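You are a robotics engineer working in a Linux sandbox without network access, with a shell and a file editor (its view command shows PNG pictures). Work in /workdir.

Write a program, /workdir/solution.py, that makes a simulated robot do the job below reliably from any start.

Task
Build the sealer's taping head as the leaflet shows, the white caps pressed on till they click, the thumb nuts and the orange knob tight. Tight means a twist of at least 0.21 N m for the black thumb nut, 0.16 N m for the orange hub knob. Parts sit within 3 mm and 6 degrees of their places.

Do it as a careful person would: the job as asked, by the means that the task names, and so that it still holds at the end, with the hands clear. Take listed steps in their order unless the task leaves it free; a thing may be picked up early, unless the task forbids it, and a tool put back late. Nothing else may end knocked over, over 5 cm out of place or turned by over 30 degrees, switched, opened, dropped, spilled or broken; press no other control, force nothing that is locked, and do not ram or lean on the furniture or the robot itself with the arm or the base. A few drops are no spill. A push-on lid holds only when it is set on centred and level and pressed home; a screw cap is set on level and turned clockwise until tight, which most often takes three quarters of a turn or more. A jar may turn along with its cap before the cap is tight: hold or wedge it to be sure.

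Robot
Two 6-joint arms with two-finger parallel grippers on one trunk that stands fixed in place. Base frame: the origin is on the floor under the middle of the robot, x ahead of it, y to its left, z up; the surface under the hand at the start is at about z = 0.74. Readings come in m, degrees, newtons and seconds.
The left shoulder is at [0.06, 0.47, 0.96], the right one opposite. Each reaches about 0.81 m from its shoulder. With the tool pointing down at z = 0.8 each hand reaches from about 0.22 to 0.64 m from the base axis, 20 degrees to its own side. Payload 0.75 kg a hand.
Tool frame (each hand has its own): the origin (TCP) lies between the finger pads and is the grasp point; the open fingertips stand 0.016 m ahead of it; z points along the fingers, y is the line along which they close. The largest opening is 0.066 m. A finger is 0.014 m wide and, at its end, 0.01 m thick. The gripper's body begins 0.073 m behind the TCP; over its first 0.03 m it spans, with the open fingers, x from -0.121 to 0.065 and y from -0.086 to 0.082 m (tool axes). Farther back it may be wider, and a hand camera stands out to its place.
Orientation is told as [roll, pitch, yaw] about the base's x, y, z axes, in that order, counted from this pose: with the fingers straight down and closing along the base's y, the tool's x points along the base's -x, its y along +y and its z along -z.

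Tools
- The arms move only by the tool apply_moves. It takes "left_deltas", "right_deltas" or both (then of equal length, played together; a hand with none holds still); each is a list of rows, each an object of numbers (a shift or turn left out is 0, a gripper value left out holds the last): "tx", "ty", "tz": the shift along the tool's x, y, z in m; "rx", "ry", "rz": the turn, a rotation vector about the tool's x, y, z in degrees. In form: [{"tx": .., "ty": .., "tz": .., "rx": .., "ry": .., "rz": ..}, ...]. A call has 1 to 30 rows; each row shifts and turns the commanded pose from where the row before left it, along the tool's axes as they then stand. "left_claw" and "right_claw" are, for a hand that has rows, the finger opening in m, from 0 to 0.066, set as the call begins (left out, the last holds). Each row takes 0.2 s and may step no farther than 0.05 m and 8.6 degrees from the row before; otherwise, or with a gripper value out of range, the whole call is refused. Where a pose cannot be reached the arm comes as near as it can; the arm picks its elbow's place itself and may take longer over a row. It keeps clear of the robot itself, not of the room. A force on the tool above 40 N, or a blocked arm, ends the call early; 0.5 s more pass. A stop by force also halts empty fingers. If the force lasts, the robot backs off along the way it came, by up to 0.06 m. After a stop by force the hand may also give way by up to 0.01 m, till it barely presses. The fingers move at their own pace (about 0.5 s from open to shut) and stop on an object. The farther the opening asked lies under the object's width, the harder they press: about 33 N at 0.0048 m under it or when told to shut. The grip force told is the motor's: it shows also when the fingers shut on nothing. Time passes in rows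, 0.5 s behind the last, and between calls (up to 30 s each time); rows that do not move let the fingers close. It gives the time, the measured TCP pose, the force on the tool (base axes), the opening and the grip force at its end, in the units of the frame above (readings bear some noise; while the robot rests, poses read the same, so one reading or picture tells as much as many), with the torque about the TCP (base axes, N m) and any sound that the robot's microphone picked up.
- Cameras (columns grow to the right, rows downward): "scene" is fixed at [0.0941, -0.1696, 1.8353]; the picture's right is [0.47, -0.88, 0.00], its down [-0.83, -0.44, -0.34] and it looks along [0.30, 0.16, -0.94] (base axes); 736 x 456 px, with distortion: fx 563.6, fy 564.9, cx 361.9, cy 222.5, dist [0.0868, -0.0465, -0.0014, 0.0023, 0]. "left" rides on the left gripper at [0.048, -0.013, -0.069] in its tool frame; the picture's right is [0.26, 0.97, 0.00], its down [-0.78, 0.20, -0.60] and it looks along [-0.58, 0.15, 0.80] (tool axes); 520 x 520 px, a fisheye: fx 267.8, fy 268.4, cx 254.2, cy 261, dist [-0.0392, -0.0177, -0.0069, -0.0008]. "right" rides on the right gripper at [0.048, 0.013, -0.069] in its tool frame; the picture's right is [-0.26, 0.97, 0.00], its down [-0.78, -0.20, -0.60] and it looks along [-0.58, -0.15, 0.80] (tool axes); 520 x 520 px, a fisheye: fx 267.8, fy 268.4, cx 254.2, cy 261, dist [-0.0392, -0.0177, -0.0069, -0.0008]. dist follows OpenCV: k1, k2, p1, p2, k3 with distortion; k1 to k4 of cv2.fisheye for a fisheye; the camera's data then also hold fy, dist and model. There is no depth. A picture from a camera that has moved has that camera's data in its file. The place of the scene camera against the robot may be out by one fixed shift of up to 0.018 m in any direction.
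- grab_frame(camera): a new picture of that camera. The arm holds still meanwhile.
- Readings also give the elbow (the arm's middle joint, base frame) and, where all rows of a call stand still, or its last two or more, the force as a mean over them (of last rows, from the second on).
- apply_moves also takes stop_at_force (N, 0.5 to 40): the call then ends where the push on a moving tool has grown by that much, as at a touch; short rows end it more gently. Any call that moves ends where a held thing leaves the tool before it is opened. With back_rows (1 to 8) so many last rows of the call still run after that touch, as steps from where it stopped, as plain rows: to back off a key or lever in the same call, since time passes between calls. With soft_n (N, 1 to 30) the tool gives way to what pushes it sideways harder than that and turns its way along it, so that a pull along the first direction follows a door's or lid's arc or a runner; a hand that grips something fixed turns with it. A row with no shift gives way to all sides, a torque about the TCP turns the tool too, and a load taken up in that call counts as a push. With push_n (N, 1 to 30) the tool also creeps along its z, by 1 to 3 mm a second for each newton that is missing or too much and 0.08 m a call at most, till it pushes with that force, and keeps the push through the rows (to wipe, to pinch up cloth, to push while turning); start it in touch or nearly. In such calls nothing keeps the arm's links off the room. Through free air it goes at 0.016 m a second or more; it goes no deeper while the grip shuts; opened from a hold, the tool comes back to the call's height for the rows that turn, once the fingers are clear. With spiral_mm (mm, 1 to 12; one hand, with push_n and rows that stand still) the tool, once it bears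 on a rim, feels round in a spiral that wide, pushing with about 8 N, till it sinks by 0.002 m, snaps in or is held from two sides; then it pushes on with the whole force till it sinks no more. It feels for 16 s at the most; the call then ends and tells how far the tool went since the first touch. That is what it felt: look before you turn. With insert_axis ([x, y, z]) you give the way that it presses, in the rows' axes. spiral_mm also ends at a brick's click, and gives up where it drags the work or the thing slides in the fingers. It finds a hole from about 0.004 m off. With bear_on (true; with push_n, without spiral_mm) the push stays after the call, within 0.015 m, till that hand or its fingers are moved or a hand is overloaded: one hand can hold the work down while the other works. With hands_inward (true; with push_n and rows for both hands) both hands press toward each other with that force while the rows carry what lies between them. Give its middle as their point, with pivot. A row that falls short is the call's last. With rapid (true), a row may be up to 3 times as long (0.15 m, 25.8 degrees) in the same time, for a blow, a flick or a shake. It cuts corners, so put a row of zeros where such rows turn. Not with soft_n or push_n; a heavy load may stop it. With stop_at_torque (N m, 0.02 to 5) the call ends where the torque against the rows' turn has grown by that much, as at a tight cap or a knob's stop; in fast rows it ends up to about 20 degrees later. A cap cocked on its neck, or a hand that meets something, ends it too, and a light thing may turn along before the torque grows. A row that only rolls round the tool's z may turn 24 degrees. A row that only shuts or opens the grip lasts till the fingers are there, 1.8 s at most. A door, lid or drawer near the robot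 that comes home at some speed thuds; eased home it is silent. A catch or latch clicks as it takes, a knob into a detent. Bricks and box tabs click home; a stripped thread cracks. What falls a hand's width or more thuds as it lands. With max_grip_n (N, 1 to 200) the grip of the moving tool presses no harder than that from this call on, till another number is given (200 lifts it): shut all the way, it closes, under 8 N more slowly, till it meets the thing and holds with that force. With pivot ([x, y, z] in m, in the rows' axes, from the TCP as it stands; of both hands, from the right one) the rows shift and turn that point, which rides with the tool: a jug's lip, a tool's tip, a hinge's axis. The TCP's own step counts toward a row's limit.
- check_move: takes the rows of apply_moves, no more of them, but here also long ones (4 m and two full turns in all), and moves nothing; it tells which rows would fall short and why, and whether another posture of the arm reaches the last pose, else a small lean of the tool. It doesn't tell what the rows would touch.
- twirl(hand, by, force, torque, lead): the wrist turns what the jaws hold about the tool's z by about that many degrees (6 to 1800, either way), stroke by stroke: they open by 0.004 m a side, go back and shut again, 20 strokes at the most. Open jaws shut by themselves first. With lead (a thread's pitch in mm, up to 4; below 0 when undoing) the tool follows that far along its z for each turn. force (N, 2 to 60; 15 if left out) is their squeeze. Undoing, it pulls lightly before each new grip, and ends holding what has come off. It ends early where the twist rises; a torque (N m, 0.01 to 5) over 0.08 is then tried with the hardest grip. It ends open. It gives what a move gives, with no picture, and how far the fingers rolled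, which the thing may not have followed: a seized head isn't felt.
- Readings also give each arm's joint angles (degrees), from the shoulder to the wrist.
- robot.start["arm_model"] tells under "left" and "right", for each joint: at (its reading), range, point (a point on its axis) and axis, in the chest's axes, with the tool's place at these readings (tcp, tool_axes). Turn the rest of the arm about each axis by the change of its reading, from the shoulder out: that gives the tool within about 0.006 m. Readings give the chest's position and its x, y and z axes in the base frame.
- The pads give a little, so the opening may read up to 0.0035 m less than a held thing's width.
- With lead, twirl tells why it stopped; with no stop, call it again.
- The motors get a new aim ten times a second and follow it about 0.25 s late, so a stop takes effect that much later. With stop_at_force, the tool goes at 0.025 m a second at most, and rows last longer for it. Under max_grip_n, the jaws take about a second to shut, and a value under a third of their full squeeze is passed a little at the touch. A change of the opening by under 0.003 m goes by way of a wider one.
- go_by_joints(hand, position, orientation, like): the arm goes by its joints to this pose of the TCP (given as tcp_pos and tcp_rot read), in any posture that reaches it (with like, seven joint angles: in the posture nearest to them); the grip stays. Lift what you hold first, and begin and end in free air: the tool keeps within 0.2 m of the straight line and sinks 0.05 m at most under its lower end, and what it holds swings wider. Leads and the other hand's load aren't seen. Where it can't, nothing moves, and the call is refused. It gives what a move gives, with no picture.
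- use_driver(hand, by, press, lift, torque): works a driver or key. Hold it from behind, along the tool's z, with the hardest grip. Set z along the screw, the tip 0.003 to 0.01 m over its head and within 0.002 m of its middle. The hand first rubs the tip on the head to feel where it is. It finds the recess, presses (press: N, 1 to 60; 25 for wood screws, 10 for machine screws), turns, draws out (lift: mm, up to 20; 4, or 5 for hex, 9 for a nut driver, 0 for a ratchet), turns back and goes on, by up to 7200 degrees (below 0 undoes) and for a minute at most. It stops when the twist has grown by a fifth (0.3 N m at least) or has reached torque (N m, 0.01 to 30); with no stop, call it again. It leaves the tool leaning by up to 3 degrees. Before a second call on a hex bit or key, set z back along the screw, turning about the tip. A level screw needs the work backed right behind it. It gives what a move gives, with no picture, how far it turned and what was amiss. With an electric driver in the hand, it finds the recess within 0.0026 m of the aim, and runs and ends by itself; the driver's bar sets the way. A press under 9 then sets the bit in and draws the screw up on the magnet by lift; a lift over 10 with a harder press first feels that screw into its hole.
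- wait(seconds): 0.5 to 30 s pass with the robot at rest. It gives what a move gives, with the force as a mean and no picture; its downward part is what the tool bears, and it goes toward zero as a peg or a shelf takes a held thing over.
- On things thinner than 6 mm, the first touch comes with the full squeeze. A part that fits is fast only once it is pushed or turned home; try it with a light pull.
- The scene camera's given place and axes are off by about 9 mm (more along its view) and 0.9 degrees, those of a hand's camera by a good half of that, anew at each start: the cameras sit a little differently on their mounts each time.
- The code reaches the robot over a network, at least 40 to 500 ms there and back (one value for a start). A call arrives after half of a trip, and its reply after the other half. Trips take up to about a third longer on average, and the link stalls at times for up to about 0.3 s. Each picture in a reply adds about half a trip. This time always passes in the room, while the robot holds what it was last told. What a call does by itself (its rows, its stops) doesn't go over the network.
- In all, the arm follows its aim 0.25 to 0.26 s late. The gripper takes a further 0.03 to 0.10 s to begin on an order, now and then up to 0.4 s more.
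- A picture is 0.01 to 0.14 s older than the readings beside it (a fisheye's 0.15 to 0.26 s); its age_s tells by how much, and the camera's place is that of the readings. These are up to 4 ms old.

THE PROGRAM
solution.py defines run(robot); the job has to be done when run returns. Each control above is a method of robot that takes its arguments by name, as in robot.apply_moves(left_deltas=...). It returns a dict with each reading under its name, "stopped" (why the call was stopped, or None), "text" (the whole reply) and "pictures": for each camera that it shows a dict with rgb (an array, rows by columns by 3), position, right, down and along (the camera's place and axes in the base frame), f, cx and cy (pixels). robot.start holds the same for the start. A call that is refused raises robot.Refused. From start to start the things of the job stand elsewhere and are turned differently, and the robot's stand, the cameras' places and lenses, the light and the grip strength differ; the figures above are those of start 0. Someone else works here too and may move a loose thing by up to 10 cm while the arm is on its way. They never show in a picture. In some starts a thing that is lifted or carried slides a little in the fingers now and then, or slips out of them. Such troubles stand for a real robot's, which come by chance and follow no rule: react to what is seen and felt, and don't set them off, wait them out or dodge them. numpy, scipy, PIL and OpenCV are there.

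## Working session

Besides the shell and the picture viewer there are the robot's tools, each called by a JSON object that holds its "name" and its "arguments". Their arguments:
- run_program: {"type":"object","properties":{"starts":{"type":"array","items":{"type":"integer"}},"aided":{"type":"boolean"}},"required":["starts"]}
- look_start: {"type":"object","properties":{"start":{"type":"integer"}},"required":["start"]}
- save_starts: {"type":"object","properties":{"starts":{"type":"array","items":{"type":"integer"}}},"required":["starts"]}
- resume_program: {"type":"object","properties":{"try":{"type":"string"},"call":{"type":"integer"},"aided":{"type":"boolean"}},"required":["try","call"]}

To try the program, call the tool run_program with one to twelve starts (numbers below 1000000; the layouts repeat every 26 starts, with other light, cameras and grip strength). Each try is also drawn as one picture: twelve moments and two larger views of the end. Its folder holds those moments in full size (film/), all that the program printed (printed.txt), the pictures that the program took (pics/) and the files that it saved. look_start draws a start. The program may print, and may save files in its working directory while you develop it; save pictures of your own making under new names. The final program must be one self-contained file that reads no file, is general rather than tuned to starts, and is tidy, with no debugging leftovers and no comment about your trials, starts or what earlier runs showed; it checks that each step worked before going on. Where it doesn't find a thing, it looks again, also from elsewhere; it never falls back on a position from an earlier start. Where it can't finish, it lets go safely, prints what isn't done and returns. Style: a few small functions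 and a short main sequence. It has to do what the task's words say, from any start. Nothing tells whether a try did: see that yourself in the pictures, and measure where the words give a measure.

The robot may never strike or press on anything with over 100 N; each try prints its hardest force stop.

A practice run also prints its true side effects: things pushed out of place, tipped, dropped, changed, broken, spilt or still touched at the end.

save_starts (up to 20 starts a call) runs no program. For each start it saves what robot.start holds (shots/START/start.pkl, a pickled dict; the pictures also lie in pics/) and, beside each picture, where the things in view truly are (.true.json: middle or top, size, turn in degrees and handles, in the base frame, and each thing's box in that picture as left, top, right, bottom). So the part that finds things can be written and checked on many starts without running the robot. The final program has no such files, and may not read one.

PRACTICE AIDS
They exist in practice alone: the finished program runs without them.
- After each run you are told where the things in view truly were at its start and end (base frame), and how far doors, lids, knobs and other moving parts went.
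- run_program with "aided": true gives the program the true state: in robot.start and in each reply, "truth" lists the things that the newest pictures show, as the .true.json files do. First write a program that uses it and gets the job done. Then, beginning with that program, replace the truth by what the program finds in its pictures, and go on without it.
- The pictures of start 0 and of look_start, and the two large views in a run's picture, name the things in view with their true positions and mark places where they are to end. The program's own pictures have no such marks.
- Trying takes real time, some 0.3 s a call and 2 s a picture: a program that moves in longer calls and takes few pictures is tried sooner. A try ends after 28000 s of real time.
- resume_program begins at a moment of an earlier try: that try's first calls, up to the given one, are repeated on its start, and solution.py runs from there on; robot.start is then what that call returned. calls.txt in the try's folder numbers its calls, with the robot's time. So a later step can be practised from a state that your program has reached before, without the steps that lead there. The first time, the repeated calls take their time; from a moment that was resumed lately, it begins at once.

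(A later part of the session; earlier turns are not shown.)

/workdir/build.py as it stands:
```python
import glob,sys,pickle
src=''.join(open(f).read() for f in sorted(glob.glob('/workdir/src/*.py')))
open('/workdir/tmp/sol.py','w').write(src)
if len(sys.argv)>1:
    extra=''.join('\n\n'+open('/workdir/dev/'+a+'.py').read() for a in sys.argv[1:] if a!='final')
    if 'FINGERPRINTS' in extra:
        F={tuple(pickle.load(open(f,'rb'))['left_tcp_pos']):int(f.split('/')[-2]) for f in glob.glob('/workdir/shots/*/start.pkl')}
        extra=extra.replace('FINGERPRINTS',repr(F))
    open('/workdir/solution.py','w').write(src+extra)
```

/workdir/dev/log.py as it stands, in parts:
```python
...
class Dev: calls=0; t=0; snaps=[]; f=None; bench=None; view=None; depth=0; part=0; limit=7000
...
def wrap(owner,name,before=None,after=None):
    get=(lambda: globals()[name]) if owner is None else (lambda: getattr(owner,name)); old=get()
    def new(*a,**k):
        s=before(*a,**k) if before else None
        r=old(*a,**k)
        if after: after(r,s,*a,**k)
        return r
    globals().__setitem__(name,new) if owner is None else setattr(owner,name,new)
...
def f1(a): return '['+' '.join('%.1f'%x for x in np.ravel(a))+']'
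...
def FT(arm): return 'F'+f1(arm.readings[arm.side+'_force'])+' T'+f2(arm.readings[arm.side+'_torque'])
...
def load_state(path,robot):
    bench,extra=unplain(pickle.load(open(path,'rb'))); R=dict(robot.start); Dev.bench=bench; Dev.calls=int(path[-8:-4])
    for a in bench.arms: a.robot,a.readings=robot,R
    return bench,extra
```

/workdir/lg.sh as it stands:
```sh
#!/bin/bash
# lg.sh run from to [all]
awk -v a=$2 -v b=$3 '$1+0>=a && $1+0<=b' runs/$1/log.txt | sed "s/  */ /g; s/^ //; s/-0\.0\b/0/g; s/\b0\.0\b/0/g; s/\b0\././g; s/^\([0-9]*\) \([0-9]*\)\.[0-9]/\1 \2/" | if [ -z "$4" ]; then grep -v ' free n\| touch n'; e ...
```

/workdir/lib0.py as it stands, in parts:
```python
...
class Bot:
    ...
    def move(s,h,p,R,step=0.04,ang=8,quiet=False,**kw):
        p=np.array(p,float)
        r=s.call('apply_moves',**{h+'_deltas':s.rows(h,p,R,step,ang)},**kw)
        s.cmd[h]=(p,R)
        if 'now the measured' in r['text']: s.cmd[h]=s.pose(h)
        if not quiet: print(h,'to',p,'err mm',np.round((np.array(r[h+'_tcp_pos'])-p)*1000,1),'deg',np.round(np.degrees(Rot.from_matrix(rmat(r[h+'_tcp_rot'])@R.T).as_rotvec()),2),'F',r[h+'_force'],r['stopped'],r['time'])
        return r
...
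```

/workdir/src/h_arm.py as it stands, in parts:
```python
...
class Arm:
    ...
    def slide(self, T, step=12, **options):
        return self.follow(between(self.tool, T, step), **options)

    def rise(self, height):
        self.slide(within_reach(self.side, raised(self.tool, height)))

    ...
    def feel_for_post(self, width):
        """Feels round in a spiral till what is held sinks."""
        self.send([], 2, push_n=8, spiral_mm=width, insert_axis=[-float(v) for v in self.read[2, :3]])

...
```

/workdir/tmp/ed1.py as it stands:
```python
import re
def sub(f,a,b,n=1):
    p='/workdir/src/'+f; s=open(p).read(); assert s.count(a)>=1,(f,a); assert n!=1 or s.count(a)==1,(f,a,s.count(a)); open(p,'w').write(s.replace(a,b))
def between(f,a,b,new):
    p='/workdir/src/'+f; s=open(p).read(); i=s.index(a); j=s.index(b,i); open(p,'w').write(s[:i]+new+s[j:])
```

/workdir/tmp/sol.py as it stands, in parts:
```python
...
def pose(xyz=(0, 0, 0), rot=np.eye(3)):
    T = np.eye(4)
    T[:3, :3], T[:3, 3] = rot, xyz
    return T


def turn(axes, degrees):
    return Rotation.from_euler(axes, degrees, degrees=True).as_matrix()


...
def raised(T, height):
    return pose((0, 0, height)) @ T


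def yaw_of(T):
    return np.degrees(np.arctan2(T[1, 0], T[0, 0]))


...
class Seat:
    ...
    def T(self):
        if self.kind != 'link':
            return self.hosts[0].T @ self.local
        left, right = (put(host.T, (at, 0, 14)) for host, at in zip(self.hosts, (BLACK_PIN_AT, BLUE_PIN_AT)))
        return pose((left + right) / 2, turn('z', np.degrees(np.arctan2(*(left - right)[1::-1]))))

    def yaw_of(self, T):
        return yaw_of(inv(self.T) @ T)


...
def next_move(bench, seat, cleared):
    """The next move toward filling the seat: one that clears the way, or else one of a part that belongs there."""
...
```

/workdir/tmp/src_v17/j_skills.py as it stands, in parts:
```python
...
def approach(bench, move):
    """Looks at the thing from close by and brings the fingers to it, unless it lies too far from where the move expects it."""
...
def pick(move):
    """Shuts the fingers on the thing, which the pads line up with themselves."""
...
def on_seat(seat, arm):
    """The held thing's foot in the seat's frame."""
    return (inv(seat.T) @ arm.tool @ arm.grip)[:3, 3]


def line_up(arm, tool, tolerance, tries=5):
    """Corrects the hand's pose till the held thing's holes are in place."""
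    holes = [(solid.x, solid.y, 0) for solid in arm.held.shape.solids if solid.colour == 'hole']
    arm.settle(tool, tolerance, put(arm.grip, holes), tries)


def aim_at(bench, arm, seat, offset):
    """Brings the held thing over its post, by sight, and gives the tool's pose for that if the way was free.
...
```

```bash
cd /workdir; W=150 ./lg.sh 019_start93 213 275 all | grep -v "lined\|fit \|cam " | cut -c1-130 | head -70;  W=150 ./lg.sh 019_start93 213 400 | grep "fit black\|fit blue\|SLIP\|->" | cut -c1-150
```

```text
213 517 call right_claw=0 max_grip_n=200 gap 47.1 grip 33.0 F[4.2 -1.7 6.3] T[.11 .44 .04] 
213 517 AIM_AT
216 534 r free n68 to [392.3 -256.5 846.4] miss [1.1 -.7 -.6][0 -.2 -.2] F[9.1 6.0 -3.0] T[-.07 .21 -.14]
218 537 r free n3 to [392.7 -256.5 832.4] miss [-.1 1.1 -2.0][0 0 .1] F[1.3 1.7 2.4] T[-.12 .25 -.05]
220 540 r free n1 to [392.7 -256.5 825.4] miss [-.3 .9 .7][-.1 .1 .1] F[.8 1.4 4.2] T[-.03 .18 -.03]
221 541 r touch n2 to [392.7 -256.5 817.6] miss [0 .4 -.3][0 -.1 -.1] F[1.3 2.3 3.5] T[-.11 .20 -.01]
221 541 SLIP_ON 0 [.2 -.3 55.3]
222 543 r touch n4 to [392.7 -256.2 807.6] miss [-.5 1.0 4.7][.3 -.3 0] F[-2.1 1.2 12.9] T[-.23 .36 .04]
223 545 r free n1 to [392.2 -255.2 818.3] miss [-.3 -2.3 -.6][0 .1 .1] F[1.0 1.9 -6.7] T[.13 -.20 .03]
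224 547 r free n1 to [392.2 -256.1 817.7] miss [-.4 -1.0 0][0 0 -.1] F[-7.8 -6.3 .3] T[.17 -.14 .00]
225 548 r free n1 to [392.2 -256.1 817.7] miss [-.3 -.6 -.5][0 .1 -.1] F[-5.3 -4.9 .8] T[.12 -.06 -.04]
226 551 r touch n4 to [392.0 -256.7 807.6] miss [0 1.4 5.1][.2 -.3 .1] F[-5.2 -1.4 12.2] T[-.19 .32 .06]
227 552 r free n1 to [391.9 -255.3 818.7] miss [-.3 -.5 -1.0][-.2 .1 -.1] F[.2 -.3 -8.7] T[.17 -.17 .00]
228 554 r free n1 to [392.8 -257.4 817.7] miss [.5 .5 .8][0 -.2 0] F[-1.6 .7 -7.5] T[.13 -.19 .01]
229 556 r touch n4 to [393.2 -256.8 807.6] miss [.4 1.2 5.2][.4 -.2 -.2] F[-2.9 1.3 11.6] T[-.20 .37 .03]
230 558 r free n1 to [393.6 -255.6 818.8] miss [-.1 -1.1 -.4][-.2 .2 0] F[-.9 .8 -8.7] T[.15 -.21 .05]
231 559 r free n1 to [393.3 -255.7 818.4] miss [-.1 .7 -.8][.3 .1 0] F[-9.0 -5.6 -.1] T[.11 -.20 .00]
232 562 r touch n4 to [393.2 -255.0 807.6] miss [-.5 2.0 4.9][.2 -.2 .2] F[-2.2 -.8 14.5] T[-.23 .36 -.01]
233 563 r free n1 to [392.8 -253.0 818.5] miss [-.4 1.3 .1][.2 .2 0] F[-1.2 0 -7.7] T[.07 -.20 .01]
234 565 r free n1 to [391.5 -256.7 818.6] miss [.2 -.4 .3][-.1 0 0] F[9.6 6.3 -5.5] T[.01 .05 -.02]
235 567 r touch n4 to [391.7 -257.1 807.6] miss [.8 2.8 4.8][.7 -.3 -.2] F[-.2 4.3 17.3] T[-.14 .36 .03]
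236 569 r free n1 to [392.5 -254.3 818.4] miss [1.1 -1.3 .3][-.2 .1 0] F[-.3 .7 -7.8] T[.13 -.24 .00]
237 570 r free n1 to [393.8 -257.2 818.7] miss [0 .7 .8][.5 0 -.1] F[.6 2.1 -8.1] T[.13 -.19 .01]
238 573 r touch n4 to [393.8 -256.5 807.6] miss [.4 1.6 5.4][.2 -.4 .2] F[-2.6 1.5 11.9] T[-.20 .39 .04]
239 574 r free n1 to [394.2 -254.9 819.0] miss [0 -.7 .3][-.1 .2 -.3] F[-.8 .5 -8.1] T[.14 -.21 .04]
240 576 r free n1 to [392.3 -255.1 819.3] miss [1.3 .1 2.1][.1 -.3 .1] F[3.5 2.1 -6.3] T[-.13 .23 -.05]
241 578 r free n1 to [392.3 -255.1 817.6] miss [-.1 .9 .9][-.2 -.1 .1] F[1.8 1.0 3.8] T[-.14 .17 -.05]
242 579 r free n1 to [392.3 -255.1 818.5] miss [-.3 -.6 -.7][.1 .3 -.4] F[.4 1.8 2.6] T[-.07 .03 -.02]
243 581 r touch n4 to [392.0 -255.7 807.6] miss [1.1 2.6 5.5][.6 -.4 .1] F[-2.5 .7 12.1] T[-.16 .26 .03]
244 583 r free n1 to [393.2 -253.2 819.1] miss [-.5 -.1 2.5][.2 -.1 -.1] F[3.6 3.3 -5.5] T[-.20 .13 .01]
245 585 r free n1 to [392.0 -257.9 817.6] miss [-.6 .5 .5][.2 -.1 0] F[1.6 2.7 3.8] T[-.15 .22 -.05]
246 587 r touch n4 to [391.3 -257.4 807.6] miss [.6 1.7 4.8][.4 -.3 .2] F[-1.0 2.0 13.3] T[-.12 .29 .04]
247 588 r free n1 to [391.9 -255.8 818.4] miss [.4 -.9 -.5][-.2 0 0] F[-1.0 -.4 -7.7] T[.12 -.24 .01]
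248 590 r free n1 to [394.3 -255.9 817.9] miss [-.2 0 -1.6][.3 0 .3] F[-8.0 -3.5 -.9] T[.19 -.17 .02]
249 592 r touch n3 to [394.1 -256.0 807.6] miss [-.6 1.5 4.7][.2 -.3 .1] F[-4.4 -.7 12.5] T[.02 .22 -.01]
250 594 r free n1 to [393.5 -254.5 818.3] miss [.8 -.7 -.5][-.2 .1 0] F[-.4 .3 -7.9] T[.14 -.20 .06]
251 595 r free n1 to [391.0 -255.8 817.8] miss [1.4 -.2 .9][0 -.3 .3] F[9.7 5.9 -5.6] T[.13 -.08 -.02]
252 597 r free n1 to [391.0 -255.8 818.7] miss [-.2 -.4 1.0][-.3 .1 -.1] F[.2 -.9 -6.0] T[.13 -.25 .08]
253 599 r touch n5 to [390.8 -256.2 807.6] miss [.7 2.3 5.0][.3 -.3 .2] F[-1.0 1.7 13.6] T[-.14 .26 -.01]
254 601 r free n1 to [391.5 -253.9 818.6] miss [-1.6 .4 -.5][.2 .2 -.3] F[-.4 .2 -8.0] T[.15 -.22 .05]
255 603 r free n1 to [393.5 -258.2 818.1] miss [-1.1 .6 0][-.1 0 .3] F[-8.8 -3.6 .4] T[.10 -.19 .06]
256 604 r free n1 to [393.5 -258.2 818.2] miss [-.8 .8 -.1][0 0 .2] F[-6.7 -2.8 1.1] T[-.18 .20 .05]
257 606 r free n1 to [393.5 -258.2 818.0] miss [-.5 .9 .1][.1 .2 0] F[-9.0 -2.3 2.0] T[-.11 .17 .02]
258 608 r touch n4 to [393.0 -257.3 807.6] miss [-.8 .5 4.8][.2 -.2 -.2] F[-6.8 -.6 14.9] T[-.07 .45 -.05]
259 610 r free n1 to [392.2 -256.8 818.4] miss [.2 -2.2 -.7][-.2 .4 -.6] F[-1.7 .6 -7.9] T[.10 -.18 .03]
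260 611 r free n1 to [393.3 -254.6 817.7] miss [.8 -.3 -1.6][-.1 -.2 -.2] F[-5.4 -4.7 2.2] T[-.06 .21 -.03]
261 613 r free n1 to [393.3 -254.6 816.2] miss [1.0 .2 0][0 -.2 .1] F[-6.4 -4.5 .8] T[-.17 .12 .02]
262 614 r free n1 to [393.3 -254.6 816.1] miss [1.1 .5 -.1][0 -.2 .1] F[-3.8 -2.7 .5] T[-.14 .13 -.01]
263 616 r touch n3 to [394.4 -254.1 807.6] miss [-.1 2.7 4.7][.3 -.2 .1] F[.3 2.8 18.3] T[-.24 .46 -.06]
263 616 -> False [1.3 -5.2 50.3] F[.3 2.8 18.3] T[-.24 .46 -.06]
264 618 r free n3 to [394.3 -251.4 837.3] miss [.1 .2 -.2][.2 0 -.1] F[-.6 -.2 -7.6] T[.16 -.20 .03]
264 618 AIM_AT
265 621 r free n5 to [392.7 -256.5 846.4] miss [2.2 -.1 1.8][.3 -.6 0] F[2.9 3.8 -6.6] T[.19 -.14 -.05]
267 625 r free n4 to [395.2 -252.8 832.4] miss [1.3 -.1 .3][-.1 0 .3] F[-7.0 -5.3 -.6] T[.04 .08 -.01]
269 627 r free n1 to [395.1 -252.8 825.4] miss [.4 -.1 .9][.2 -.2 0] F[1.2 .5 3.5] T[-.18 .16 .00]
270 629 r touch n2 to [395.1 -252.8 817.6] miss [.6 .6 .3][.2 -.1 0] F[-1.0 -1.1 2.4] T[.06 -.07 .05]
270 629 SLIP_ON 0 [-.2 -.8 55.9]
271 630 r free n1 to [395.1 -252.8 817.9] miss [.1 -.4 -.8][-.3 -.1 -.1] F[-1.0 -1.3 2.4] T[.19 -.14 .03]
272 633 r touch n4 to [395.2 -253.2 807.6] miss [-.1 2.3 5.1][.2 -.1 .2] F[-.9 1.7 12.8] T[-.20 .34 .00]
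273 634 r free n1 to [395.1 -250.9 818.7] miss [-1.7 -1.2 -1.2][-.2 .5 -.1] F[-.7 .7 -7.7] T[.12 -.21 .05]
274 636 r free n1 to [394.7 -252.4 817.5] miss [.6 -.4 .7][-.1 -.1 0] F[8.0 7.2 -4.7] T[-.17 .18 .00]
275 638 r touch n4 to [395.3 -252.8 807.6] miss [0 1.5 5.5][.3 .1 -.3] F[-1.9 1.5 12.3] T[-.18 .32 .07]
217 534 fit black roller v217 moved [-.1 .1 -1.0][0 -.6 0] sup .61/172 at [394.3 -258.0 871.5] 
217 534 fit black arm v217 moved [-.3 .2 0][0 0 0] sup .47/228 at [442.6 -115.2 788.8] yaw -146.9
217 534 fit blue arm v217 moved [-.3 .1 0][0 0 -.2] sup .48/215 at [429.9 -279.2 788.8] yaw 148.6
219 537 fit black roller v219 moved [0 0 0][0 -.1 0] sup .61/170 at [393.5 -255.7 855.1] 
219 537 fit black arm v219 moved [-.1 .1 0][0 0 -.1] sup .44/215 at [442.7 -115.1 788.8] yaw -147.0
219 537 fit blue arm v219 moved [0 0 0][0 0 0] sup .45/216 at [430.0 -279.2 788.8] yaw 148.6
221 541 SLIP_ON 0 [.2 -.3 55.3]
263 616 -> False [1.3 -5.2 50.3] F[.3 2.8 18.3] T[-.24 .46 -.06]
266 621 fit black roller v266 moved [0 0 0][.1 0 0] sup .62/170 at [395.6 -257.4 873.1] 
266 621 fit black arm v266 moved [0 -.1 0][0 0 .1] sup .45/220 at [442.7 -115.1 788.8] yaw -146.9
266 621 fit blue arm v266 moved [-.1 -.1 0][0 0 -2.9] sup .48/211 at [431.2 -277.4 788.8] yaw 145.7
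268 625 fit black roller v268 moved [-.1 0 .1][-.1 -.1 -.1] sup .59/170 at [397.3 -253.6 857.6] 
268 625 fit black arm v268 moved [0 -.1 0][0 0 .1] sup .44/192 at [442.6 -115.0 788.8] yaw -146.8
268 625 fit blue arm v268 moved [0 0 0][0 0 0] sup .46/212 at [431.2 -277.4 788.8] yaw 145.7
270 629 SLIP_ON 0 [-.2 -.8 55.9]
314 708 -> False [.8 -3.4 50.3] F[-2.6 .8 18.1] T[-.08 .55 -.10]
317 713 fit black roller v317 moved [-.1 0 0][0 -.1 0] sup .59/170 at [395.8 -253.1 872.3] 
317 713 fit black arm v317 moved [-.1 -.2 0][0 0 .2] sup .43/203 at [442.6 -114.9 788.8] yaw -146.6
317 713 fit blue arm v317 moved [-.1 -.1 0][0 0 -1.8] sup .47/215 at [432.1 -276.3 788.8] yaw 143.8
319 716 fit black roller v319 moved [0 0 0][.1 .1 0] sup .59/170 at [396.5 -251.8 856.2] 
319 716 fit black arm v319 moved [0 -.2 0][0 0 .3] sup .43/167 at [442.6 -114.9 788.8] yaw -146.3
319 716 fit blue arm v319 moved [0 0 0][0 0 0] sup .45/212 at [432.0 -276.3 788.8] yaw 143.9
321 720 SLIP_ON 0 [-.8 -.3 55.2]
370 807 -> False [.9 -4.1 50.7] F[-2.6 1.1 14.5] T[-.16 .40 -.05]
374 820 fit black roller v374 moved [.1 -.1 0][-.1 0 0] sup .68/171 at [349.1 -68.4 790.0] 
383 843 fit black roller v383 moved [-.6 .2 -.6][.1 0 0] sup .65/197 at [347.6 -67.3 764.4] 
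385 845 fit black roller v385 moved [0 0 .3][.1 0 0] sup .64/197 at [347.6 -67.3 764.7] 
393 864 fit black roller v393 moved [-1.6 0 -.7][-.2 -.7 0] sup .62/177 at [395.6 -253.5 869.3] 
393 864 fit black arm v393 moved [.2 -.3 0][0 0 2.5] sup .63/316 at [442.9 -115.7 788.8] yaw -143.8
393 864 fit blue arm v393 moved [.1 0 0][0 0 -2.6] sup .39/64 at [433.1 -274.7 788.8] yaw 141.3
395 867 fit black roller v395 moved [0 0 0][0 .1 0] sup .60/177 at [398.3 -247.0 856.5] 
395 867 fit black arm v395 moved [.1 -.3 0][0 0 .2] sup .63/311 at [442.8 -115.6 788.8] yaw -143.6
395 867 fit blue arm v395 moved [.1 0 0][0 0 0] sup .20/34 at [433.1 -274.7 788.8] yaw 141.3
397 871 SLIP_ON 0 [-.3 -.4 55.6]
```

```bash
cd /workdir/tmp; python3 - <<'E'
from ed1 import *
between('j_skills.py','def slip_on(','def start_thread','''def sinks(arm, seat, shifts=(0,)):
    """Bears lightly on the post below the held thing, shifting along its host; tells whether the hole has taken the post."""
    low = raised(arm.tool, seat.entry - 6 - on_seat(seat, arm)[2])
    for shift in shifts:
        arm.slide(pose(shift * seat.T[:3, 0]) @ low, 3, free=False)
        if on_seat(seat, arm)[2] < seat.entry - 3:
            return True
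    return False


def work_onto_axle(arm, seat, above):
    """Gets a roller past the shoulder of a swing arm's axle, whose thin tip is in its hole already.

    Drawn to and fro by its tip, the axle is left at a known place across the swing arm; along it, it can be felt for."""
    across = seat.T[:3, 1]
    for play in (2.8, 2.2, 3.3) * 2:
        arm.rise(5)
        for shift in (5, -4):
            arm.slide(pose(shift * across) @ raised(above, -1), free=False)
        line_up(arm, pose(((arm.tool - above)[:3, 3] @ across + play) * across) @ above, .6, 4)
        if sinks(arm, seat, (0, 3.5, -3.5)):
            break


def slip_on(arm, seat, above, width):
    """Lowers the held thing's hole onto the post below it, at places ever farther round its aim; then feels round by this width."""
    for k in range(5 if width else 12 if seat.kind == 'cap' else 1):
        if k:
            arm.rise(6)
        line_up(arm, pose(.6 * np.sqrt(k) * turn('z', 137.5 * k)[:, 0]) @ above, .8, 3 if k else 5)
        if sinks(arm, seat):
            break
    else:
        if width:
            arm.feel_for_post(width)
        elif seat.kind != 'cap':
            work_onto_axle(arm, seat, above)
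    x, y, z = on_seat(seat, arm)
    return z < seat.entry - 2 and np.hypot(x, y) < 6


''')
E
cd ..; ls runs/019_start93/state0[12]*; cat > dev/exp1.py <<'E'
def run(robot):
    bench,_=load_state('/workdir/runs/019_start93/state0198.pkl',robot); P=builtins.print
    seat=bench.stages[1][2]; move=next_move(bench,seat,[]); approach(bench,move); pick(move); arm=move.arm
    wrap(None,'sinks',lambda arm,seat,*a:(Dev.calls,on_seat(seat,arm)),lambda r,s,arm,seat,*a:P('   sinks',r,Dev.calls-s[0],f1(s[1]),f1(on_seat(seat,arm)),FT(arm)))
    offset=inv(seat.T)@move.target
    for off in [(0,0),(1.3,0),(-1.3,0),(0,1.5),(0,-1.5),(1,1.5),(-1.3,-1.3),(0,0)]:
        above=aim_at(bench,arm,seat,offset)
        if above is None: P(off,'blocked')
        else: P(off,slip_on(arm,seat,pose(seat.T[:3,:2]@off)@above,0),'yaw %.1f'%yaw_of(seat.T))
        arm.rise(25)
E
python3 build.py log exp1
```

```text
runs/019_start93/state0123.pkl
runs/019_start93/state0172.pkl
runs/019_start93/state0203.pkl
```

```bash
cd /workdir; sed -i 's/state0198/state0203/' dev/exp1.py; python3 build.py log exp1; sed -n 203p runs/019_start93/calls.txt; W=120 ./lg.sh 019_start93 202 204
```

```text
203 494.7 s grab_frame
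203 494 cam v203 moved [-.4 -.1 .2][-.01 -.04 .02] sup .46/1060
203 494 fit black arm v203 moved [.7 -.3 0][0 0 1.8] sup .57/407 at [442.0 -115.4 788.8] yaw -146.9
203 494 fit blue arm v203 moved [.1 .2 0][0 0 -.1] sup .48/339 at [429.7 -279.1 788.8] yaw 148.8
203 494 fit red roller v203 moved [-.1 .1 -1.0][.1 .5 0] sup .76/193 at [393.2 -147.3 786.0] 
203 494 DONE red roller
203 494 MOVE black roller(631 -521 775 t0L s0.77) right cost 0 open 66 tilt -5>-5 tcp [-1.7 -1.0 31.8] final [392.3 -256
```

{"name": "resume_program", "arguments": {"try": "019_start93", "call": 203}}

```text
start 93: the program ran to its end; ended at 1146 s after 366 calls; force stops 0; side effects: th roller rear is still touched; picture: runs/023_start93/film.png
truly, at the start (base frame, m): black swing arm middle [0.379, -0.104, 0.773], turned -101.0 degrees; red rubber roller middle [0.639, -0.693, 0.765], turned 102.0 degrees; blue swing arm middle [0.46, 0.032, 0.773], turned -5.0 degrees; black rubber roller middle [0.632, -0.52, 0.775], turned 113.0 degrees; link bar middle [0.651, 0.115, 0.76], turned 1.0 degrees; white guide roller middle [0.442, -0.713, 0.767], turned 33.0 degrees; knurled brass roller middle [0.804, -0.465, 0.767], turned -63.0 degrees; white guide roller middle [0.513, -0.676, 0.767], turned -96.0 degrees; spacer tube middle [0.405, -0.342, 0.77], turned 173.0 degrees; spacer tube middle [0.597, -0.152, 0.77], turned 77.0 degrees; spacer tube middle [0.662, -0.436, 0.78], turned -10.0 degrees; yellow cover plate middle [0.65, 0.21, 0.773], turned 1.0 degrees; tape hub middle [0.608, -0.32, 0.773], turned 39.0 degrees; small tape roll middle [0.628, -0.06, 0.764], turned -97.0 degrees; axle cap middle [0.376, -0.294, 0.747], turned 109.0 degrees; axle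 cap middle [0.351, -0.528, 0.747], turned -16.0 degrees
truly, at the end (base frame, m): black swing arm middle [0.444, -0.115, 0.789], turned -143.0 degrees; red rubber roller middle [0.396, -0.15, 0.787], turned 33.0 degrees; blue swing arm middle [0.433, -0.274, 0.789], turned 141.0 degrees; black rubber roller middle [0.404, -0.249, 0.863], turned 40.0 degrees; link bar middle [0.464, -0.178, 0.775], turned 75.0 degrees; white guide roller middle [0.442, -0.713, 0.767], turned 33.0 degrees; knurled brass roller middle [0.804, -0.465, 0.767], turned -63.0 degrees; white guide roller middle [0.513, -0.676, 0.767], turned -96.0 degrees; spacer tube middle [0.405, -0.342, 0.77], turned 173.0 degrees; spacer tube middle [0.597, -0.152, 0.77], turned 77.0 degrees; spacer tube middle [0.662, -0.436, 0.78], turned -11.0 degrees; yellow cover plate middle [0.65, 0.21, 0.773], turned 1.0 degrees; tape hub middle [0.608, -0.32, 0.773], turned 39.0 degrees; small tape roll middle [0.628, -0.06, 0.764], turned -97.0 degrees; axle cap middle [0.376, -0.294, 0.747], turned 109.0 degrees; axle cap middle [0.351, -0.528, 0.747], turned -16.0 degrees
0 10.5] T[0.12 0.04 0.06]
   sinks False 3 [-1.3 0.2 54.7] [-1.7 -2.9 51.3] F[-14.9 -3.1 9.9] T[0.22 0.15 -0.01]
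(-1.3, 0) False yaw 145.9
   sinks False 1 [-0.3 1.6 54.2] [-0.1 0.2 50.1] F[-1.4 1.6 13.4] T[-0.18 0.36 0.03]
   sinks False 3 [-0.2 1.7 55.1] [0.4 -1.8 50.4] F[-12.4 -4.3 9.1] T[0.11 0.00 0.01]
   sinks True 1 [0.3 0.6 56.5] [1.1 -0.6 45.2] F[0.7 1.3 3.3] T[-0.08 0.21 -0.02]
(0, 1.5) True yaw 144.2
   sinks False 1 [0.1 -1.3 54.7] [0.4 -2.7 50.6] F[-1.6 3.4 13.0] T[-0.25 0.37 0.03]
   sinks False 3 [-0.6 -2.0 53.5] [-0.5 -5.5 50.7] F[-11.8 -3.1 9.7] T[-0.03 0.19 0.02]
   sinks False 3 [0.4 -2.9 56.8] [0.5 -5.5 50.8] F[-10.8 -2.7 9.3] T[-0.11 0.32 -0.01]
   sinks True 1 [0.2 -2.0 55.8] [0.6 -1.8 46.5] F[2.0 0.8 3.5] T[-0.10 0.22 -0.04]
(0, -1.5) True yaw 143.9
   sinks False 1 [1.3 1.9 54.3] [2.1 0.9 51.1] F[-2.7 0.0 11.2] T[-0.09 0.26 -0.02]
   sinks False 3 [1.5 1.4 55.8] [1.8 -0.7 50.9] F[-11.1 -4.0 7.2] T[0.00 0.11 0.04]
   sinks False 3 [0.5 -0.0 55.9] [1.4 -1.9 51.1] F[-9.7 -0.5 10.3] T[-0.14 0.34 0.00]
   sinks False 3 [0.4 2.7 55.4] [1.4 -0.3 50.7] F[-10.6 -0.7 7.3] T[-0.18 0.31 0.00]
   sinks True 1 [1.1 0.9 56.1] [0.9 -0.4 46.9] F[2.2 1.2 3.3] T[-0.13 0.23 -0.06]
(1, 1.5) True yaw 143.4
   sinks False 1 [-0.6 -1.6 54.9] [-0.2 -3.2 51.1] F[-1.4 1.8 15.0] T[-0.25 0.39 -0.02]
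   sinks False 3 [-0.8 -3.4 55.7] [0.4 -6.2 51.1] F[-14.4 -3.0 9.4] T[-0.08 0.19 0.04]
   sinks False 3 [-0.6 -3.6 55.6] [0.1 -5.9 51.3] F[-13.2 -2.6 10.4] T[-0.10 0.28 0.04]
   sinks False 3 [-0.8 -1.8 55.8] [0.6 -4.2 51.0] F[-11.5 -1.2 10.6] T[-0.17 0.30 0.04]
   sinks False 3 [-0.7 -1.8 55.1] [0.2 -4.3 50.9] F[-14.4 -1.9 10.9] T[-0.08 0.24 0.04]
   sinks False 3 [-1.1 -2.1 53.8] [-0.1 -6.2 51.3] F[-14.8 -1.4 10.9] T[-0.03 0.26 0.00]
   sinks False 3 [-1.0 -2.0 55.0] [0.0 -6.0 51.2] F[-14.6 -1.5 9.9] T[0.09 0.17 0.02]
(-1.3, -1.3) False yaw 143.8
   sinks False 1 [0.5 1.9 52.0] [1.3 -0.2 50.2] F[-0.4 0.2 15.8] T[0.12 0.13 -0.01]
   sinks False 3 [-0.2 -0.0 54.2] [0.3 -3.0 50.6] F[-11.4 -2.8 11.3] T[-0.27 0.35 0.06]
   sinks False 3 [-0.1 -1.0 53.7] [0.0 -3.3 50.9] F[-14.5 -5.1 8.9] T[-0.05 0.14 0.03]
   sinks False 3 [-0.5 1.2 56.8] [0.2 -1.0 50.6] F[-13.7 -4.4 8.0] T[0.11 -0.05 0.03]
   sinks False 3 [0.1 -1.1 54.5] [0.1 -3.9 50.9] F[-14.5 -6.7 12.3] T[-0.15 0.22 0.03]
   sinks False 3 [0.2 -0.6 55.6] [0.1 -3.6 50.8] F[-13.2 -5.2 11.0] T[-0.23 0.34 0.02]
   sinks False 3 [-0.6 -0.9 56.9] [0.2 -3.8 50.6] F[-14.9 -5.8 11.7] T[0.11 0.03 0.07]
(0, 0) False yaw 141.4
```

```bash
cd /workdir; cat runs/023_start93/printed.txt | cut -c1-200
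```

```text
   sinks False 1 [0.5 0.5 54.3] [0.8 -0.8 50.5] F[-2.7 1.0 12.4] T[-0.25 0.38 0.04]
   sinks False 3 [0.2 0.0 54.6] [0.4 -3.0 50.3] F[-11.2 -2.2 9.3] T[-0.03 0.17 0.06]
   sinks False 3 [-0.5 -2.0 57.7] [-0.2 -4.4 50.5] F[-14.1 -3.3 7.9] T[0.08 0.00 0.08]
   sinks False 3 [-0.1 1.1 56.8] [-0.1 -1.9 50.6] F[-12.4 -4.3 7.9] T[0.10 -0.05 0.05]
   sinks False 3 [0.5 -1.3 55.9] [0.4 -5.1 50.5] F[-13.5 -3.2 8.4] T[0.04 0.11 0.02]
   sinks False 3 [-0.5 -0.1 54.8] [-0.5 -3.6 50.6] F[-10.4 -2.8 7.9] T[0.07 0.14 -0.01]
   sinks False 3 [-0.1 -1.3 56.5] [-0.6 -6.0 50.8] F[-12.8 -3.0 8.0] T[0.00 0.06 0.03]
(0, 0) False yaw 149.1
   sinks True 1 [1.2 -0.3 55.6] [1.6 -0.5 45.5] F[0.6 0.5 3.8] T[-0.11 0.24 -0.04]
(1.3, 0) True yaw 146.1
   sinks False 1 [-1.1 -0.6 55.2] [0.2 -2.2 50.2] F[-0.2 2.9 14.9] T[-0.22 0.34 0.07]
   sinks False 3 [-1.1 1.8 53.3] [-0.4 -0.6 50.7] F[-13.7 -1.5 9.0] T[0.02 0.09 0.03]
   sinks False 3 [-1.2 -0.1 54.4] [-0.2 -2.8 50.8] F[-12.3 -3.2 9.1] T[0.01 0.08 0.03]
   sinks False 3 [-1.1 -0.5 55.1] [-0.1 -3.6 50.6] F[-12.4 -2.3 9.5] T[0.07 0.03 0.04]
   sinks False 3 [-1.1 -0.8 56.4] [-0.2 -4.2 50.8] F[-12.3 -0.6 9.6] T[0.11 0.05 0.05]
   sinks False 3 [-1.5 -2.5 55.9] [-0.5 -5.6 50.6] F[-15.9 -2.0 10.5] T[0.12 0.04 0.06]
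   sinks False 3 [-1.3 0.2 54.7] [-1.7 -2.9 51.3] F[-14.9 -3.1 9.9] T[0.22 0.15 -0.01]
(-1.3, 0) False yaw 145.9
   sinks False 1 [-0.3 1.6 54.2] [-0.1 0.2 50.1] F[-1.4 1.6 13.4] T[-0.18 0.36 0.03]
   sinks False 3 [-0.2 1.7 55.1] [0.4 -1.8 50.4] F[-12.4 -4.3 9.1] T[0.11 0.00 0.01]
   sinks True 1 [0.3 0.6 56.5] [1.1 -0.6 45.2] F[0.7 1.3 3.3] T[-0.08 0.21 -0.02]
(0, 1.5) True yaw 144.2
   sinks False 1 [0.1 -1.3 54.7] [0.4 -2.7 50.6] F[-1.6 3.4 13.0] T[-0.25 0.37 0.03]
   sinks False 3 [-0.6 -2.0 53.5] [-0.5 -5.5 50.7] F[-11.8 -3.1 9.7] T[-0.03 0.19 0.02]
   sinks False 3 [0.4 -2.9 56.8] [0.5 -5.5 50.8] F[-10.8 -2.7 9.3] T[-0.11 0.32 -0.01]
   sinks True 1 [0.2 -2.0 55.8] [0.6 -1.8 46.5] F[2.0 0.8 3.5] T[-0.10 0.22 -0.04]
(0, -1.5) True yaw 143.9
   sinks False 1 [1.3 1.9 54.3] [2.1 0.9 51.1] F[-2.7 0.0 11.2] T[-0.09 0.26 -0.02]
   sinks False 3 [1.5 1.4 55.8] [1.8 -0.7 50.9] F[-11.1 -4.0 7.2] T[0.00 0.11 0.04]
   sinks False 3 [0.5 -0.0 55.9] [1.4 -1.9 51.1] F[-9.7 -0.5 10.3] T[-0.14 0.34 0.00]
   sinks False 3 [0.4 2.7 55.4] [1.4 -0.3 50.7] F[-10.6 -0.7 7.3] T[-0.18 0.31 0.00]
   sinks True 1 [1.1 0.9 56.1] [0.9 -0.4 46.9] F[2.2 1.2 3.3] T[-0.13 0.23 -0.06]
(1, 1.5) True yaw 143.4
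   sinks False 1 [-0.6 -1.6 54.9] [-0.2 -3.2 51.1] F[-1.4 1.8 15.0] T[-0.25 0.39 -0.02]
   sinks False 3 [-0.8 -3.4 55.7] [0.4 -6.2 51.1] F[-14.4 -3.0 9.4] T[-0.08 0.19 0.04]
   sinks False 3 [-0.6 -3.6 55.6] [0.1 -5.9 51.3] F[-13.2 -2.6 10.4] T[-0.10 0.28 0.04]
   sinks False 3 [-0.8 -1.8 55.8] [0.6 -4.2 51.0] F[-11.5 -1.2 10.6] T[-0.17 0.30 0.04]
   sinks False 3 [-0.7 -1.8 55.1] [0.2 -4.3 50.9] F[-14.4 -1.9 10.9] T[-0.08 0.24 0.04]
   sinks False 3 [-1.1 -2.1 53.8] [-0.1 -6.2 51.3] F[-14.8 -1.4 10.9] T[-0.03 0.26 0.00]
   sinks False 3 [-1.0 -2.0 55.0] [0.0 -6.0 51.2] F[-14.6 -1.5 9.9] T[0.09 0.17 0.02]
(-1.3, -1.3) False yaw 143.8
   sinks False 1 [0.5 1.9 52.0] [1.3 -0.2 50.2] F[-0.4 0.2 15.8] T[0.12 0.13 -0.01]
   sinks False 3 [-0.2 -0.0 54.2] [0.3 -3.0 50.6] F[-11.4 -2.8 11.3] T[-0.27 0.35 0.06]
   sinks False 3 [-0.1 -1.0 53.7] [0.0 -3.3 50.9] F[-14.5 -5.1 8.9] T[-0.05 0.14 0.03]
   sinks False 3 [-0.5 1.2 56.8] [0.2 -1.0 50.6] F[-13.7 -4.4 8.0] T[0.11 -0.05 0.03]
   sinks False 3 [0.1 -1.1 54.5] [0.1 -3.9 50.9] F[-14.5 -6.7 12.3] T[-0.15 0.22 0.03]
   sinks False 3 [0.2 -0.6 55.6] [0.1 -3.6 50.8] F[-13.2 -5.2 11.0] T[-0.23 0.34 0.02]
   sinks False 3 [-0.6 -0.9 56.9] [0.2 -3.8 50.6] F[-14.9 -5.8 11.7] T[0.11 0.03 0.07]
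(0, 0) False yaw 141.4
```

```bash
cd /workdir/tmp; python3 - <<'E'
from ed1 import *
between('j_skills.py','def sinks(','def slip_on','''def sinks(arm, seat):
    """Bears lightly on the post below the held thing; tells whether its hole has taken the post."""
    arm.slide(raised(arm.tool, seat.entry - 6 - on_seat(seat, arm)[2]), 3, free=False)
    return on_seat(seat, arm)[2] < seat.entry - 3


def work_onto_axle(arm, seat, above):
    """Gets a roller past the shoulder of a swing arm's axle, whose thin tip is in its hole already.

    Drawn to and fro by its tip, the axle is left at a known place across the swing arm."""
    along, across = seat.T[:3, :2].T
    for shift, play in zip((1, -1, 0, 1.6, -1.6, .6, -.6, 1.2, -1.2, 0), (2.8, 2.8, 2.3, 2.3, 3.2) * 2):
        arm.rise(5)
        for stroke in (5, -4):
            arm.slide(pose(stroke * across + shift * along) @ raised(above, -1), free=False)
        line_up(arm, pose(((arm.tool - above)[:3, 3] @ across + play) * across + shift * along) @ above, .6, 4)
        if sinks(arm, seat):
            break


''')
E
cd ..; W=170 ./lg.sh 019_start95 1094 1260 | grep -v "fit \|cam \|claw=0 " | cut -c1-150 | head -90
```

```text
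1094 2602 DONE roll
1094 2602 MOVE knob(475 -381 760 t0L s0.49) right cost .5 open 53 tilt 20>20 tcp [0 -.2 19.3] final [564.1 -79.4 821.6]
1103 2619 AIM_AT
1109 2631 START_THREAD 0 [-.7 1.2 13.7]
1110 2633 lined .8 [.6 0 2.8]
1115 2638 pushed to [564.6 -78.3 832.0] F[4.2 4.1 11.6] T[-.19 .41 .02]
1119 2647 -> False [3.5 1.3 22.8] F[-2.9 -2.4 -5.1] T[.13 -.20 .05]
1120 2649 AIM_AT
1125 2658 START_THREAD 3 [-.4 -.7 11.1]
1127 2661 lined .8 [.7 -.3 -2.1]
1129 2663 pushed to [564.4 -80.1 829.5] F[6.9 4.4 14.7] T[-.52 .06 .07]
1130 2680 call push_n=8 spiral_mm=3 gap 38.9 grip 33.2 F[16.9 17.0 8.2] T[-.38 .12 .13] the right tool went since the first touch: [.0003, .0003, -.00
1133 2686 -> True [1.3 .2 7.0] F[-1.5 -5.5 -20.2] T[-.01 -.43 .04]
1134 2687 EXAMINE
1137 2693 ON knob
1137 2693 TIGHTEN
1137 2693 REACH_FOR
1151 2718 stroke n4 None -> .02
1156 2731 stroke n8 26 -> .12
1160 2742 stroke n8 26 -> .12
1164 2756 stroke n8 26 -> .09
1168 2767 stroke n8 26 -> .13
1172 2778 stroke n8 26 -> .16
1176 2790 stroke n8 26 -> .15
1180 2803 stroke n8 26 -> .17
1184 2811 stroke n4 26 -> .02
1188 2822 stroke n8 26 -> .09
1192 2834 stroke n8 26 -> .19
1196 2842 stroke n4 26 -> .04
1200 2854 stroke n8 26 -> .15
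1204 2866 stroke n8 26 -> .12
1208 2878 stroke n8 26 -> .11
1212 2890 stroke n8 26 -> .11
1216 2902 stroke n8 26 -> .13
1220 2915 stroke n8 26 -> .14
1224 2927 stroke n8 26 -> .12
1229 2940 stroke n8 26 -> .06
1234 2953 stroke n8 26 -> .11
1238 2964 stroke n8 26 -> .35
1242 2972 stroke n4 26 -> .67
1246 2979 stroke n4 26 -> .57
1250 2987 stroke n4 26 -> .58
1250 2987 EXAMINE
1253 2993 DONE knob
1253 2993 CENTRE_SWINGS
1257 3001 REACH_FOR
```

```bash
cd /workdir; for r in 019_start78 019_start88 019_start95; do awk '/TIGHTEN/{printf "\n"} /  stroke/{printf "%s%s ", ($4=="n4"?"s":""), substr($NF,1,5)}' runs/$r/log.txt | sed 's/0\././g'; done; echo; grep -h "heard" runs/01[79]*/log.txt | sed 's/.*heard/heard/' | cut -c1-40 | sort | uniq -c; python3 build.py log; cd tmp; timeout 500 python3 mock.py 015_start5 2>&1 | tail -5
```

```text
s.0 .06 .06 .05 .04 .05 .06 .05 .03 .12 .03 .34 s.66 s.51 s.58 
s.0 .06 .05 .03 .05 .07 .04 .06 .07 .07 .04 .29 s.31 s.42 s.4 
s.05 .03 .0 .03 .01 .01 .02 .02 .01 .02 .01 .47 s.4 s.37 s.36 
s-.06 .11 s.0 .16 s.08 s.02 .09 s.02 .09 s.01 .12 s.04 s-.02 .13 s.0 .18 s.0 .16 s.07 s.01 .13 s.01 .12 s.04 s-.01 .13 s.02 .09 s-.01 .13 s.01 .08 .09 s.0 .13 s.03 .55 s.65 s.48 s.46 
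s.03 .09 .13 .08 .09 nan s.06 .1 .08 .1 .08 .09 .1 .47 s.5 s.48 s.51 
s.02 .0 .06 .03 .11 .08 .06 .09 .08 .05 .05 .37 s.28 s.36 s.32 
s.04 .14 .09 .15 .18 .12 .1 .12 .15 .14 .11 .16 .1 .14 .08 .14 .55 s.45 s.46 s.45 
s.02 .04 .06 .05 .06 .04 -.01 .04 .06 .04 .05 nan s.26 s.27 s.27 
s.02 .1 .07 .12 .07 .07 .0 .09 .1 .1 .08 .23 s.36 s.37 s.39 
s.02 .05 .04 .02 .05 .0 .04 .03 .0 .04 .03 .29 s.46 s.45 s.49 
s.02 .12 .12 .09 .13 .16 .15 .17 s.02 .09 .19 s.04 .15 .12 .11 .11 .13 .14 .12 .06 .11 .35 s.67 s.57 s.58 
     23 heard: snap
      1 heard: thud
The taping head is built.
calls 812
```

```bash
cd /workdir; ps aux --sort=-%cpu | head -5 | cut -c1-150; df -h /workdir | tail -1; du -sh runs; cp solution.py tmp/solution_024.py; grep -c "def run" solution.py
```

```text
USER       PID %CPU %MEM    VSZ   RSS TTY      STAT START   TIME COMMAND
root         1  0.5  0.3  70080 15332 ?        S<Ll Dec21   3:34 /process_api --firecracker-init --addr 0.0.0.0:2024 --max-ws-buffer-size 32768 --bloc
root        48  0.2  0.0      0     0 ?        S    Dec21   1:47 [kswapd0]
root     18584  0.1  0.0      0     0 ?        I    03:48   0:02 [kdamond.0]
/dev/vda        252G  4.8G   77G   6% /
3.0G	runs
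1
```

{"name": "run_program", "arguments": {"starts": [29,32,51,41]}}

```text
start 29: the program ran to its end; ended at 3426 s after 1355 calls; force stops 0; side effects: none; picture: runs/024_start29/film.png
truly, at the start (base frame, m): black swing arm middle [0.409, 0.138, 0.773], turned 175.0 degrees; red rubber roller middle [0.389, -0.19, 0.765], turned -7.0 degrees; blue swing arm middle [0.557, 0.161, 0.773], turned 7.0 degrees; black rubber roller middle [0.617, -0.618, 0.765], turned -16.0 degrees; link bar middle [0.502, 0.238, 0.76], turned -14.0 degrees; white guide roller middle [0.628, -0.399, 0.777], turned -178.0 degrees; knurled brass roller middle [0.534, -0.618, 0.767], turned -147.0 degrees; white guide roller middle [0.686, -0.572, 0.767], turned 7.0 degrees; spacer tube middle [0.405, -0.445, 0.78], turned -106.0 degrees; spacer tube middle [0.422, -0.4, 0.78], turned 133.0 degrees; spacer tube middle [0.563, -0.311, 0.77], turned -179.0 degrees; yellow cover plate middle [0.608, 0.337, 0.772], turned 175.0 degrees; tape hub middle [0.618, -0.222, 0.773], turned 128.0 degrees; small tape roll middle [0.607, 0.043, 0.764], turned 103.0 degrees; axle cap middle [0.468, -0.591, 0.747], turned -4.0 degrees; axle cap middle [0.71, -0.278, 0.747], turned 56.0 degrees
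truly, at the end (base frame, m): black swing arm middle [0.442, -0.014, 0.789], turned -149.0 degrees; red rubber roller middle [0.392, -0.045, 0.787], turned -129.0 degrees; blue swing arm middle [0.429, -0.178, 0.789], turned 149.0 degrees; black rubber roller middle [0.393, -0.156, 0.786], turned 149.0 degrees; link bar middle [0.463, -0.082, 0.775], turned 74.0 degrees; white guide roller middle [0.514, -0.157, 0.783], turned 23.0 degrees; spacer tube middle [0.441, -0.087, 0.786], turned 113.0 degrees; spacer tube middle [0.518, -0.233, 0.786], turned -163.0 degrees; yellow cover plate middle [0.479, -0.099, 0.833], turned -90.0 degrees; tape hub middle [0.616, -0.13, 0.789], turned 105.0 degrees; small tape roll middle [0.616, -0.128, 0.784], turned 120.0 degrees; axle cap middle [0.392, -0.044, 0.821], turned -121.0 degrees; axle cap middle [0.391, -0.156, 0.82], turned -153.0 degrees; black thumb nut middle [0.518, 0.034, 0.828], turned -180.0 degrees; black thumb nut middle [0.441, -0.088, 0.828], turned 45.0 degrees; black thumb nut middle [0.518, -0.234, 0.828], turned 62.0 degrees
The taping head is built.

start 32: the program ran to its end; ended at 3663 s after 1408 calls; force stops 2, the hardest at 40 N; side effects: none; picture: runs/024_start32/film.png
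truly, at the start (base frame, m): black swing arm middle [0.496, 0.213, 0.773], turned 9.0 degrees; red rubber roller middle [0.436, -0.319, 0.775], turned 176.0 degrees; blue swing arm middle [0.66, 0.256, 0.773], turned 19.0 degrees; black rubber roller middle [0.44, -0.218, 0.77], turned 47.0 degrees; link bar middle [0.439, 0.337, 0.76], turned -9.0 degrees; white guide roller middle [0.775, -0.345, 0.767], turned -24.0 degrees; knurled brass roller middle [0.381, -0.119, 0.767], turned 83.0 degrees; white guide roller middle [0.448, -0.517, 0.767], turned 175.0 degrees; spacer tube middle [0.487, -0.33, 0.78], turned -9.0 degrees; spacer tube middle [0.489, -0.424, 0.78], turned 174.0 degrees; spacer tube middle [0.787, -0.277, 0.77], turned 89.0 degrees; yellow cover plate middle [0.46, 0.489, 0.773], turned 161.0 degrees; tape hub middle [0.631, -0.1, 0.773], turned 22.0 degrees; small tape roll middle [0.656, 0.127, 0.764], turned 3.0 degrees; axle cap middle [0.382, -0.49, 0.747], turned -60.0 degrees; axle cap middle [0.599, -0.504, 0.747], turned -167.0 degrees
truly, at the end (base frame, m): black swing arm middle [0.443, 0.086, 0.789], turned -149.0 degrees; red rubber roller middle [0.394, 0.055, 0.787], turned 76.0 degrees; blue swing arm middle [0.429, -0.079, 0.789], turned 149.0 degrees; black rubber roller middle [0.392, -0.055, 0.786], turned 151.0 degrees; link bar middle [0.464, 0.017, 0.775], turned 73.0 degrees; spacer tube middle [0.519, 0.134, 0.786], turned -129.0 degrees; spacer tube middle [0.44, 0.012, 0.786], turned 83.0 degrees; yellow cover plate middle [0.48, -0.001, 0.833], turned -90.0 degrees; tape hub middle [0.615, -0.03, 0.789], turned 18.0 degrees; small tape roll middle [0.615, -0.031, 0.784], turned -21.0 degrees; axle cap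 middle [0.393, 0.056, 0.821], turned 134.0 degrees; axle cap middle [0.391, -0.056, 0.82], turned 131.0 degrees; black thumb nut middle [0.441, 0.012, 0.828], turned -179.0 degrees; black thumb nut middle [0.518, 0.134, 0.828], turned -24.0 degrees; black thumb nut middle [0.518, -0.134, 0.828], turned -180.0 degrees; orange hub knob middle [0.615, -0.03, 0.832], turned 63.0 degrees
The taping head is built.

start 51: the program ran to its end; ended at 3411 s after 1408 calls; force stops 1, the hardest at 40 N; side effects: none; picture: runs/024_start51/film.png
truly, at the start (base frame, m): black swing arm middle [0.446, 0.135, 0.773], turned -159.0 degrees; red rubber roller middle [0.757, -0.384, 0.765], turned -131.0 degrees; blue swing arm middle [0.605, 0.146, 0.773], turned 176.0 degrees; black rubber roller middle [0.473, -0.624, 0.765], turned 146.0 degrees; link bar middle [0.489, 0.242, 0.76], turned -25.0 degrees; white guide roller middle [0.563, -0.452, 0.777], turned -87.0 degrees; knurled brass roller middle [0.4, -0.489, 0.777], turned 103.0 degrees; white guide roller middle [0.399, -0.311, 0.767], turned -154.0 degrees; spacer tube middle [0.458, -0.265, 0.782], turned 174.0 degrees; spacer tube middle [0.404, -0.591, 0.77], turned -35.0 degrees; spacer tube middle [0.545, -0.396, 0.78], turned 120.0 degrees; yellow cover plate middle [0.539, 0.348, 0.773], turned 147.0 degrees; tape hub middle [0.652, -0.203, 0.773], turned -164.0 degrees; small tape roll middle [0.63, -0.013, 0.764], turned -105.0 degrees; axle cap middle [0.661, -0.549, 0.747], turned -67.0 degrees; axle cap middle [0.535, -0.577, 0.747], turned 163.0 degrees
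truly, at the end (base frame, m): black swing arm middle [0.443, -0.015, 0.789], turned -147.0 degrees; red rubber roller middle [0.393, -0.046, 0.787], turned -144.0 degrees; blue swing arm middle [0.43, -0.178, 0.789], turned 147.0 degrees; black rubber roller middle [0.393, -0.154, 0.786], turned -51.0 degrees; link bar middle [0.463, -0.082, 0.775], turned 74.0 degrees; spacer tube middle [0.518, 0.034, 0.786], turned -111.0 degrees; spacer tube middle [0.44, -0.088, 0.786], turned -39.0 degrees; yellow cover plate middle [0.48, -0.099, 0.833], turned -90.0 degrees; tape hub middle [0.616, -0.13, 0.789], turned -166.0 degrees; small tape roll middle [0.616, -0.128, 0.784], turned -91.0 degrees; axle cap middle [0.416, -0.144, 0.818], turned -117.0 degrees; axle cap middle [0.394, -0.047, 0.821], turned 74.0 degrees; black thumb nut middle [0.441, -0.088, 0.828], turned 116.0 degrees; black thumb nut middle [0.518, 0.034, 0.828], turned 177.0 degrees; black thumb nut middle [0.518, -0.234, 0.828], turned 135.0 degrees; orange hub knob middle [0.615, -0.13, 0.832], turned 151.0 degrees
The taping head is built.

start 41: the program ran to its end; ended at 3625 s after 1420 calls; force stops 0; side effects: none; picture: runs/024_start41/film.png
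truly, at the start (base frame, m): black swing arm middle [0.379, -0.104, 0.773], turned -101.0 degrees; red rubber roller middle [0.638, -0.693, 0.765], turned 102.0 degrees; blue swing arm middle [0.46, 0.032, 0.773], turned -5.0 degrees; black rubber roller middle [0.631, -0.52, 0.775], turned 113.0 degrees; link bar middle [0.651, 0.115, 0.76], turned 1.0 degrees; white guide roller middle [0.442, -0.713, 0.767], turned 33.0 degrees; knurled brass roller middle [0.804, -0.466, 0.767], turned -63.0 degrees; white guide roller middle [0.513, -0.676, 0.767], turned -97.0 degrees; spacer tube middle [0.405, -0.342, 0.77], turned 173.0 degrees; spacer tube middle [0.597, -0.152, 0.77], turned 77.0 degrees; spacer tube middle [0.662, -0.436, 0.78], turned -11.0 degrees; yellow cover plate middle [0.65, 0.21, 0.773], turned 1.0 degrees; tape hub middle [0.608, -0.32, 0.773], turned 39.0 degrees; small tape roll middle [0.628, -0.06, 0.764], turned -97.0 degrees; axle cap middle [0.376, -0.294, 0.747], turned 109.0 degrees; axle cap middle [0.35, -0.528, 0.747], turned -16.0 degrees
truly, at the end (base frame, m): black swing arm middle [0.443, -0.113, 0.789], turned -149.0 degrees; red rubber roller middle [0.392, -0.142, 0.787], turned 28.0 degrees; blue swing arm middle [0.429, -0.279, 0.789], turned 150.0 degrees; black rubber roller middle [0.392, -0.256, 0.786], turned 46.0 degrees; link bar middle [0.463, -0.183, 0.775], turned -106.0 degrees; spacer tube middle [0.518, -0.334, 0.786], turned -172.0 degrees; spacer tube middle [0.518, -0.067, 0.786], turned 108.0 degrees; spacer tube middle [0.441, -0.187, 0.786], turned -11.0 degrees; yellow cover plate middle [0.48, -0.2, 0.833], turned -90.0 degrees; tape hub middle [0.615, -0.23, 0.789], turned 14.0 degrees;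 small tape roll middle [0.615, -0.229, 0.784], turned -67.0 degrees; axle cap middle [0.407, -0.265, 0.82], turned -153.0 degrees; axle cap middle [0.392, -0.143, 0.821], turned -122.0 degrees; black thumb nut middle [0.518, -0.334, 0.828], turned 132.0 degrees; black thumb nut middle [0.441, -0.188, 0.828], turned 167.0 degrees; black thumb nut middle [0.518, -0.066, 0.828], turned 0.0 degrees
The taping head is built, but its swing arms are not in the middle of their travel.
```

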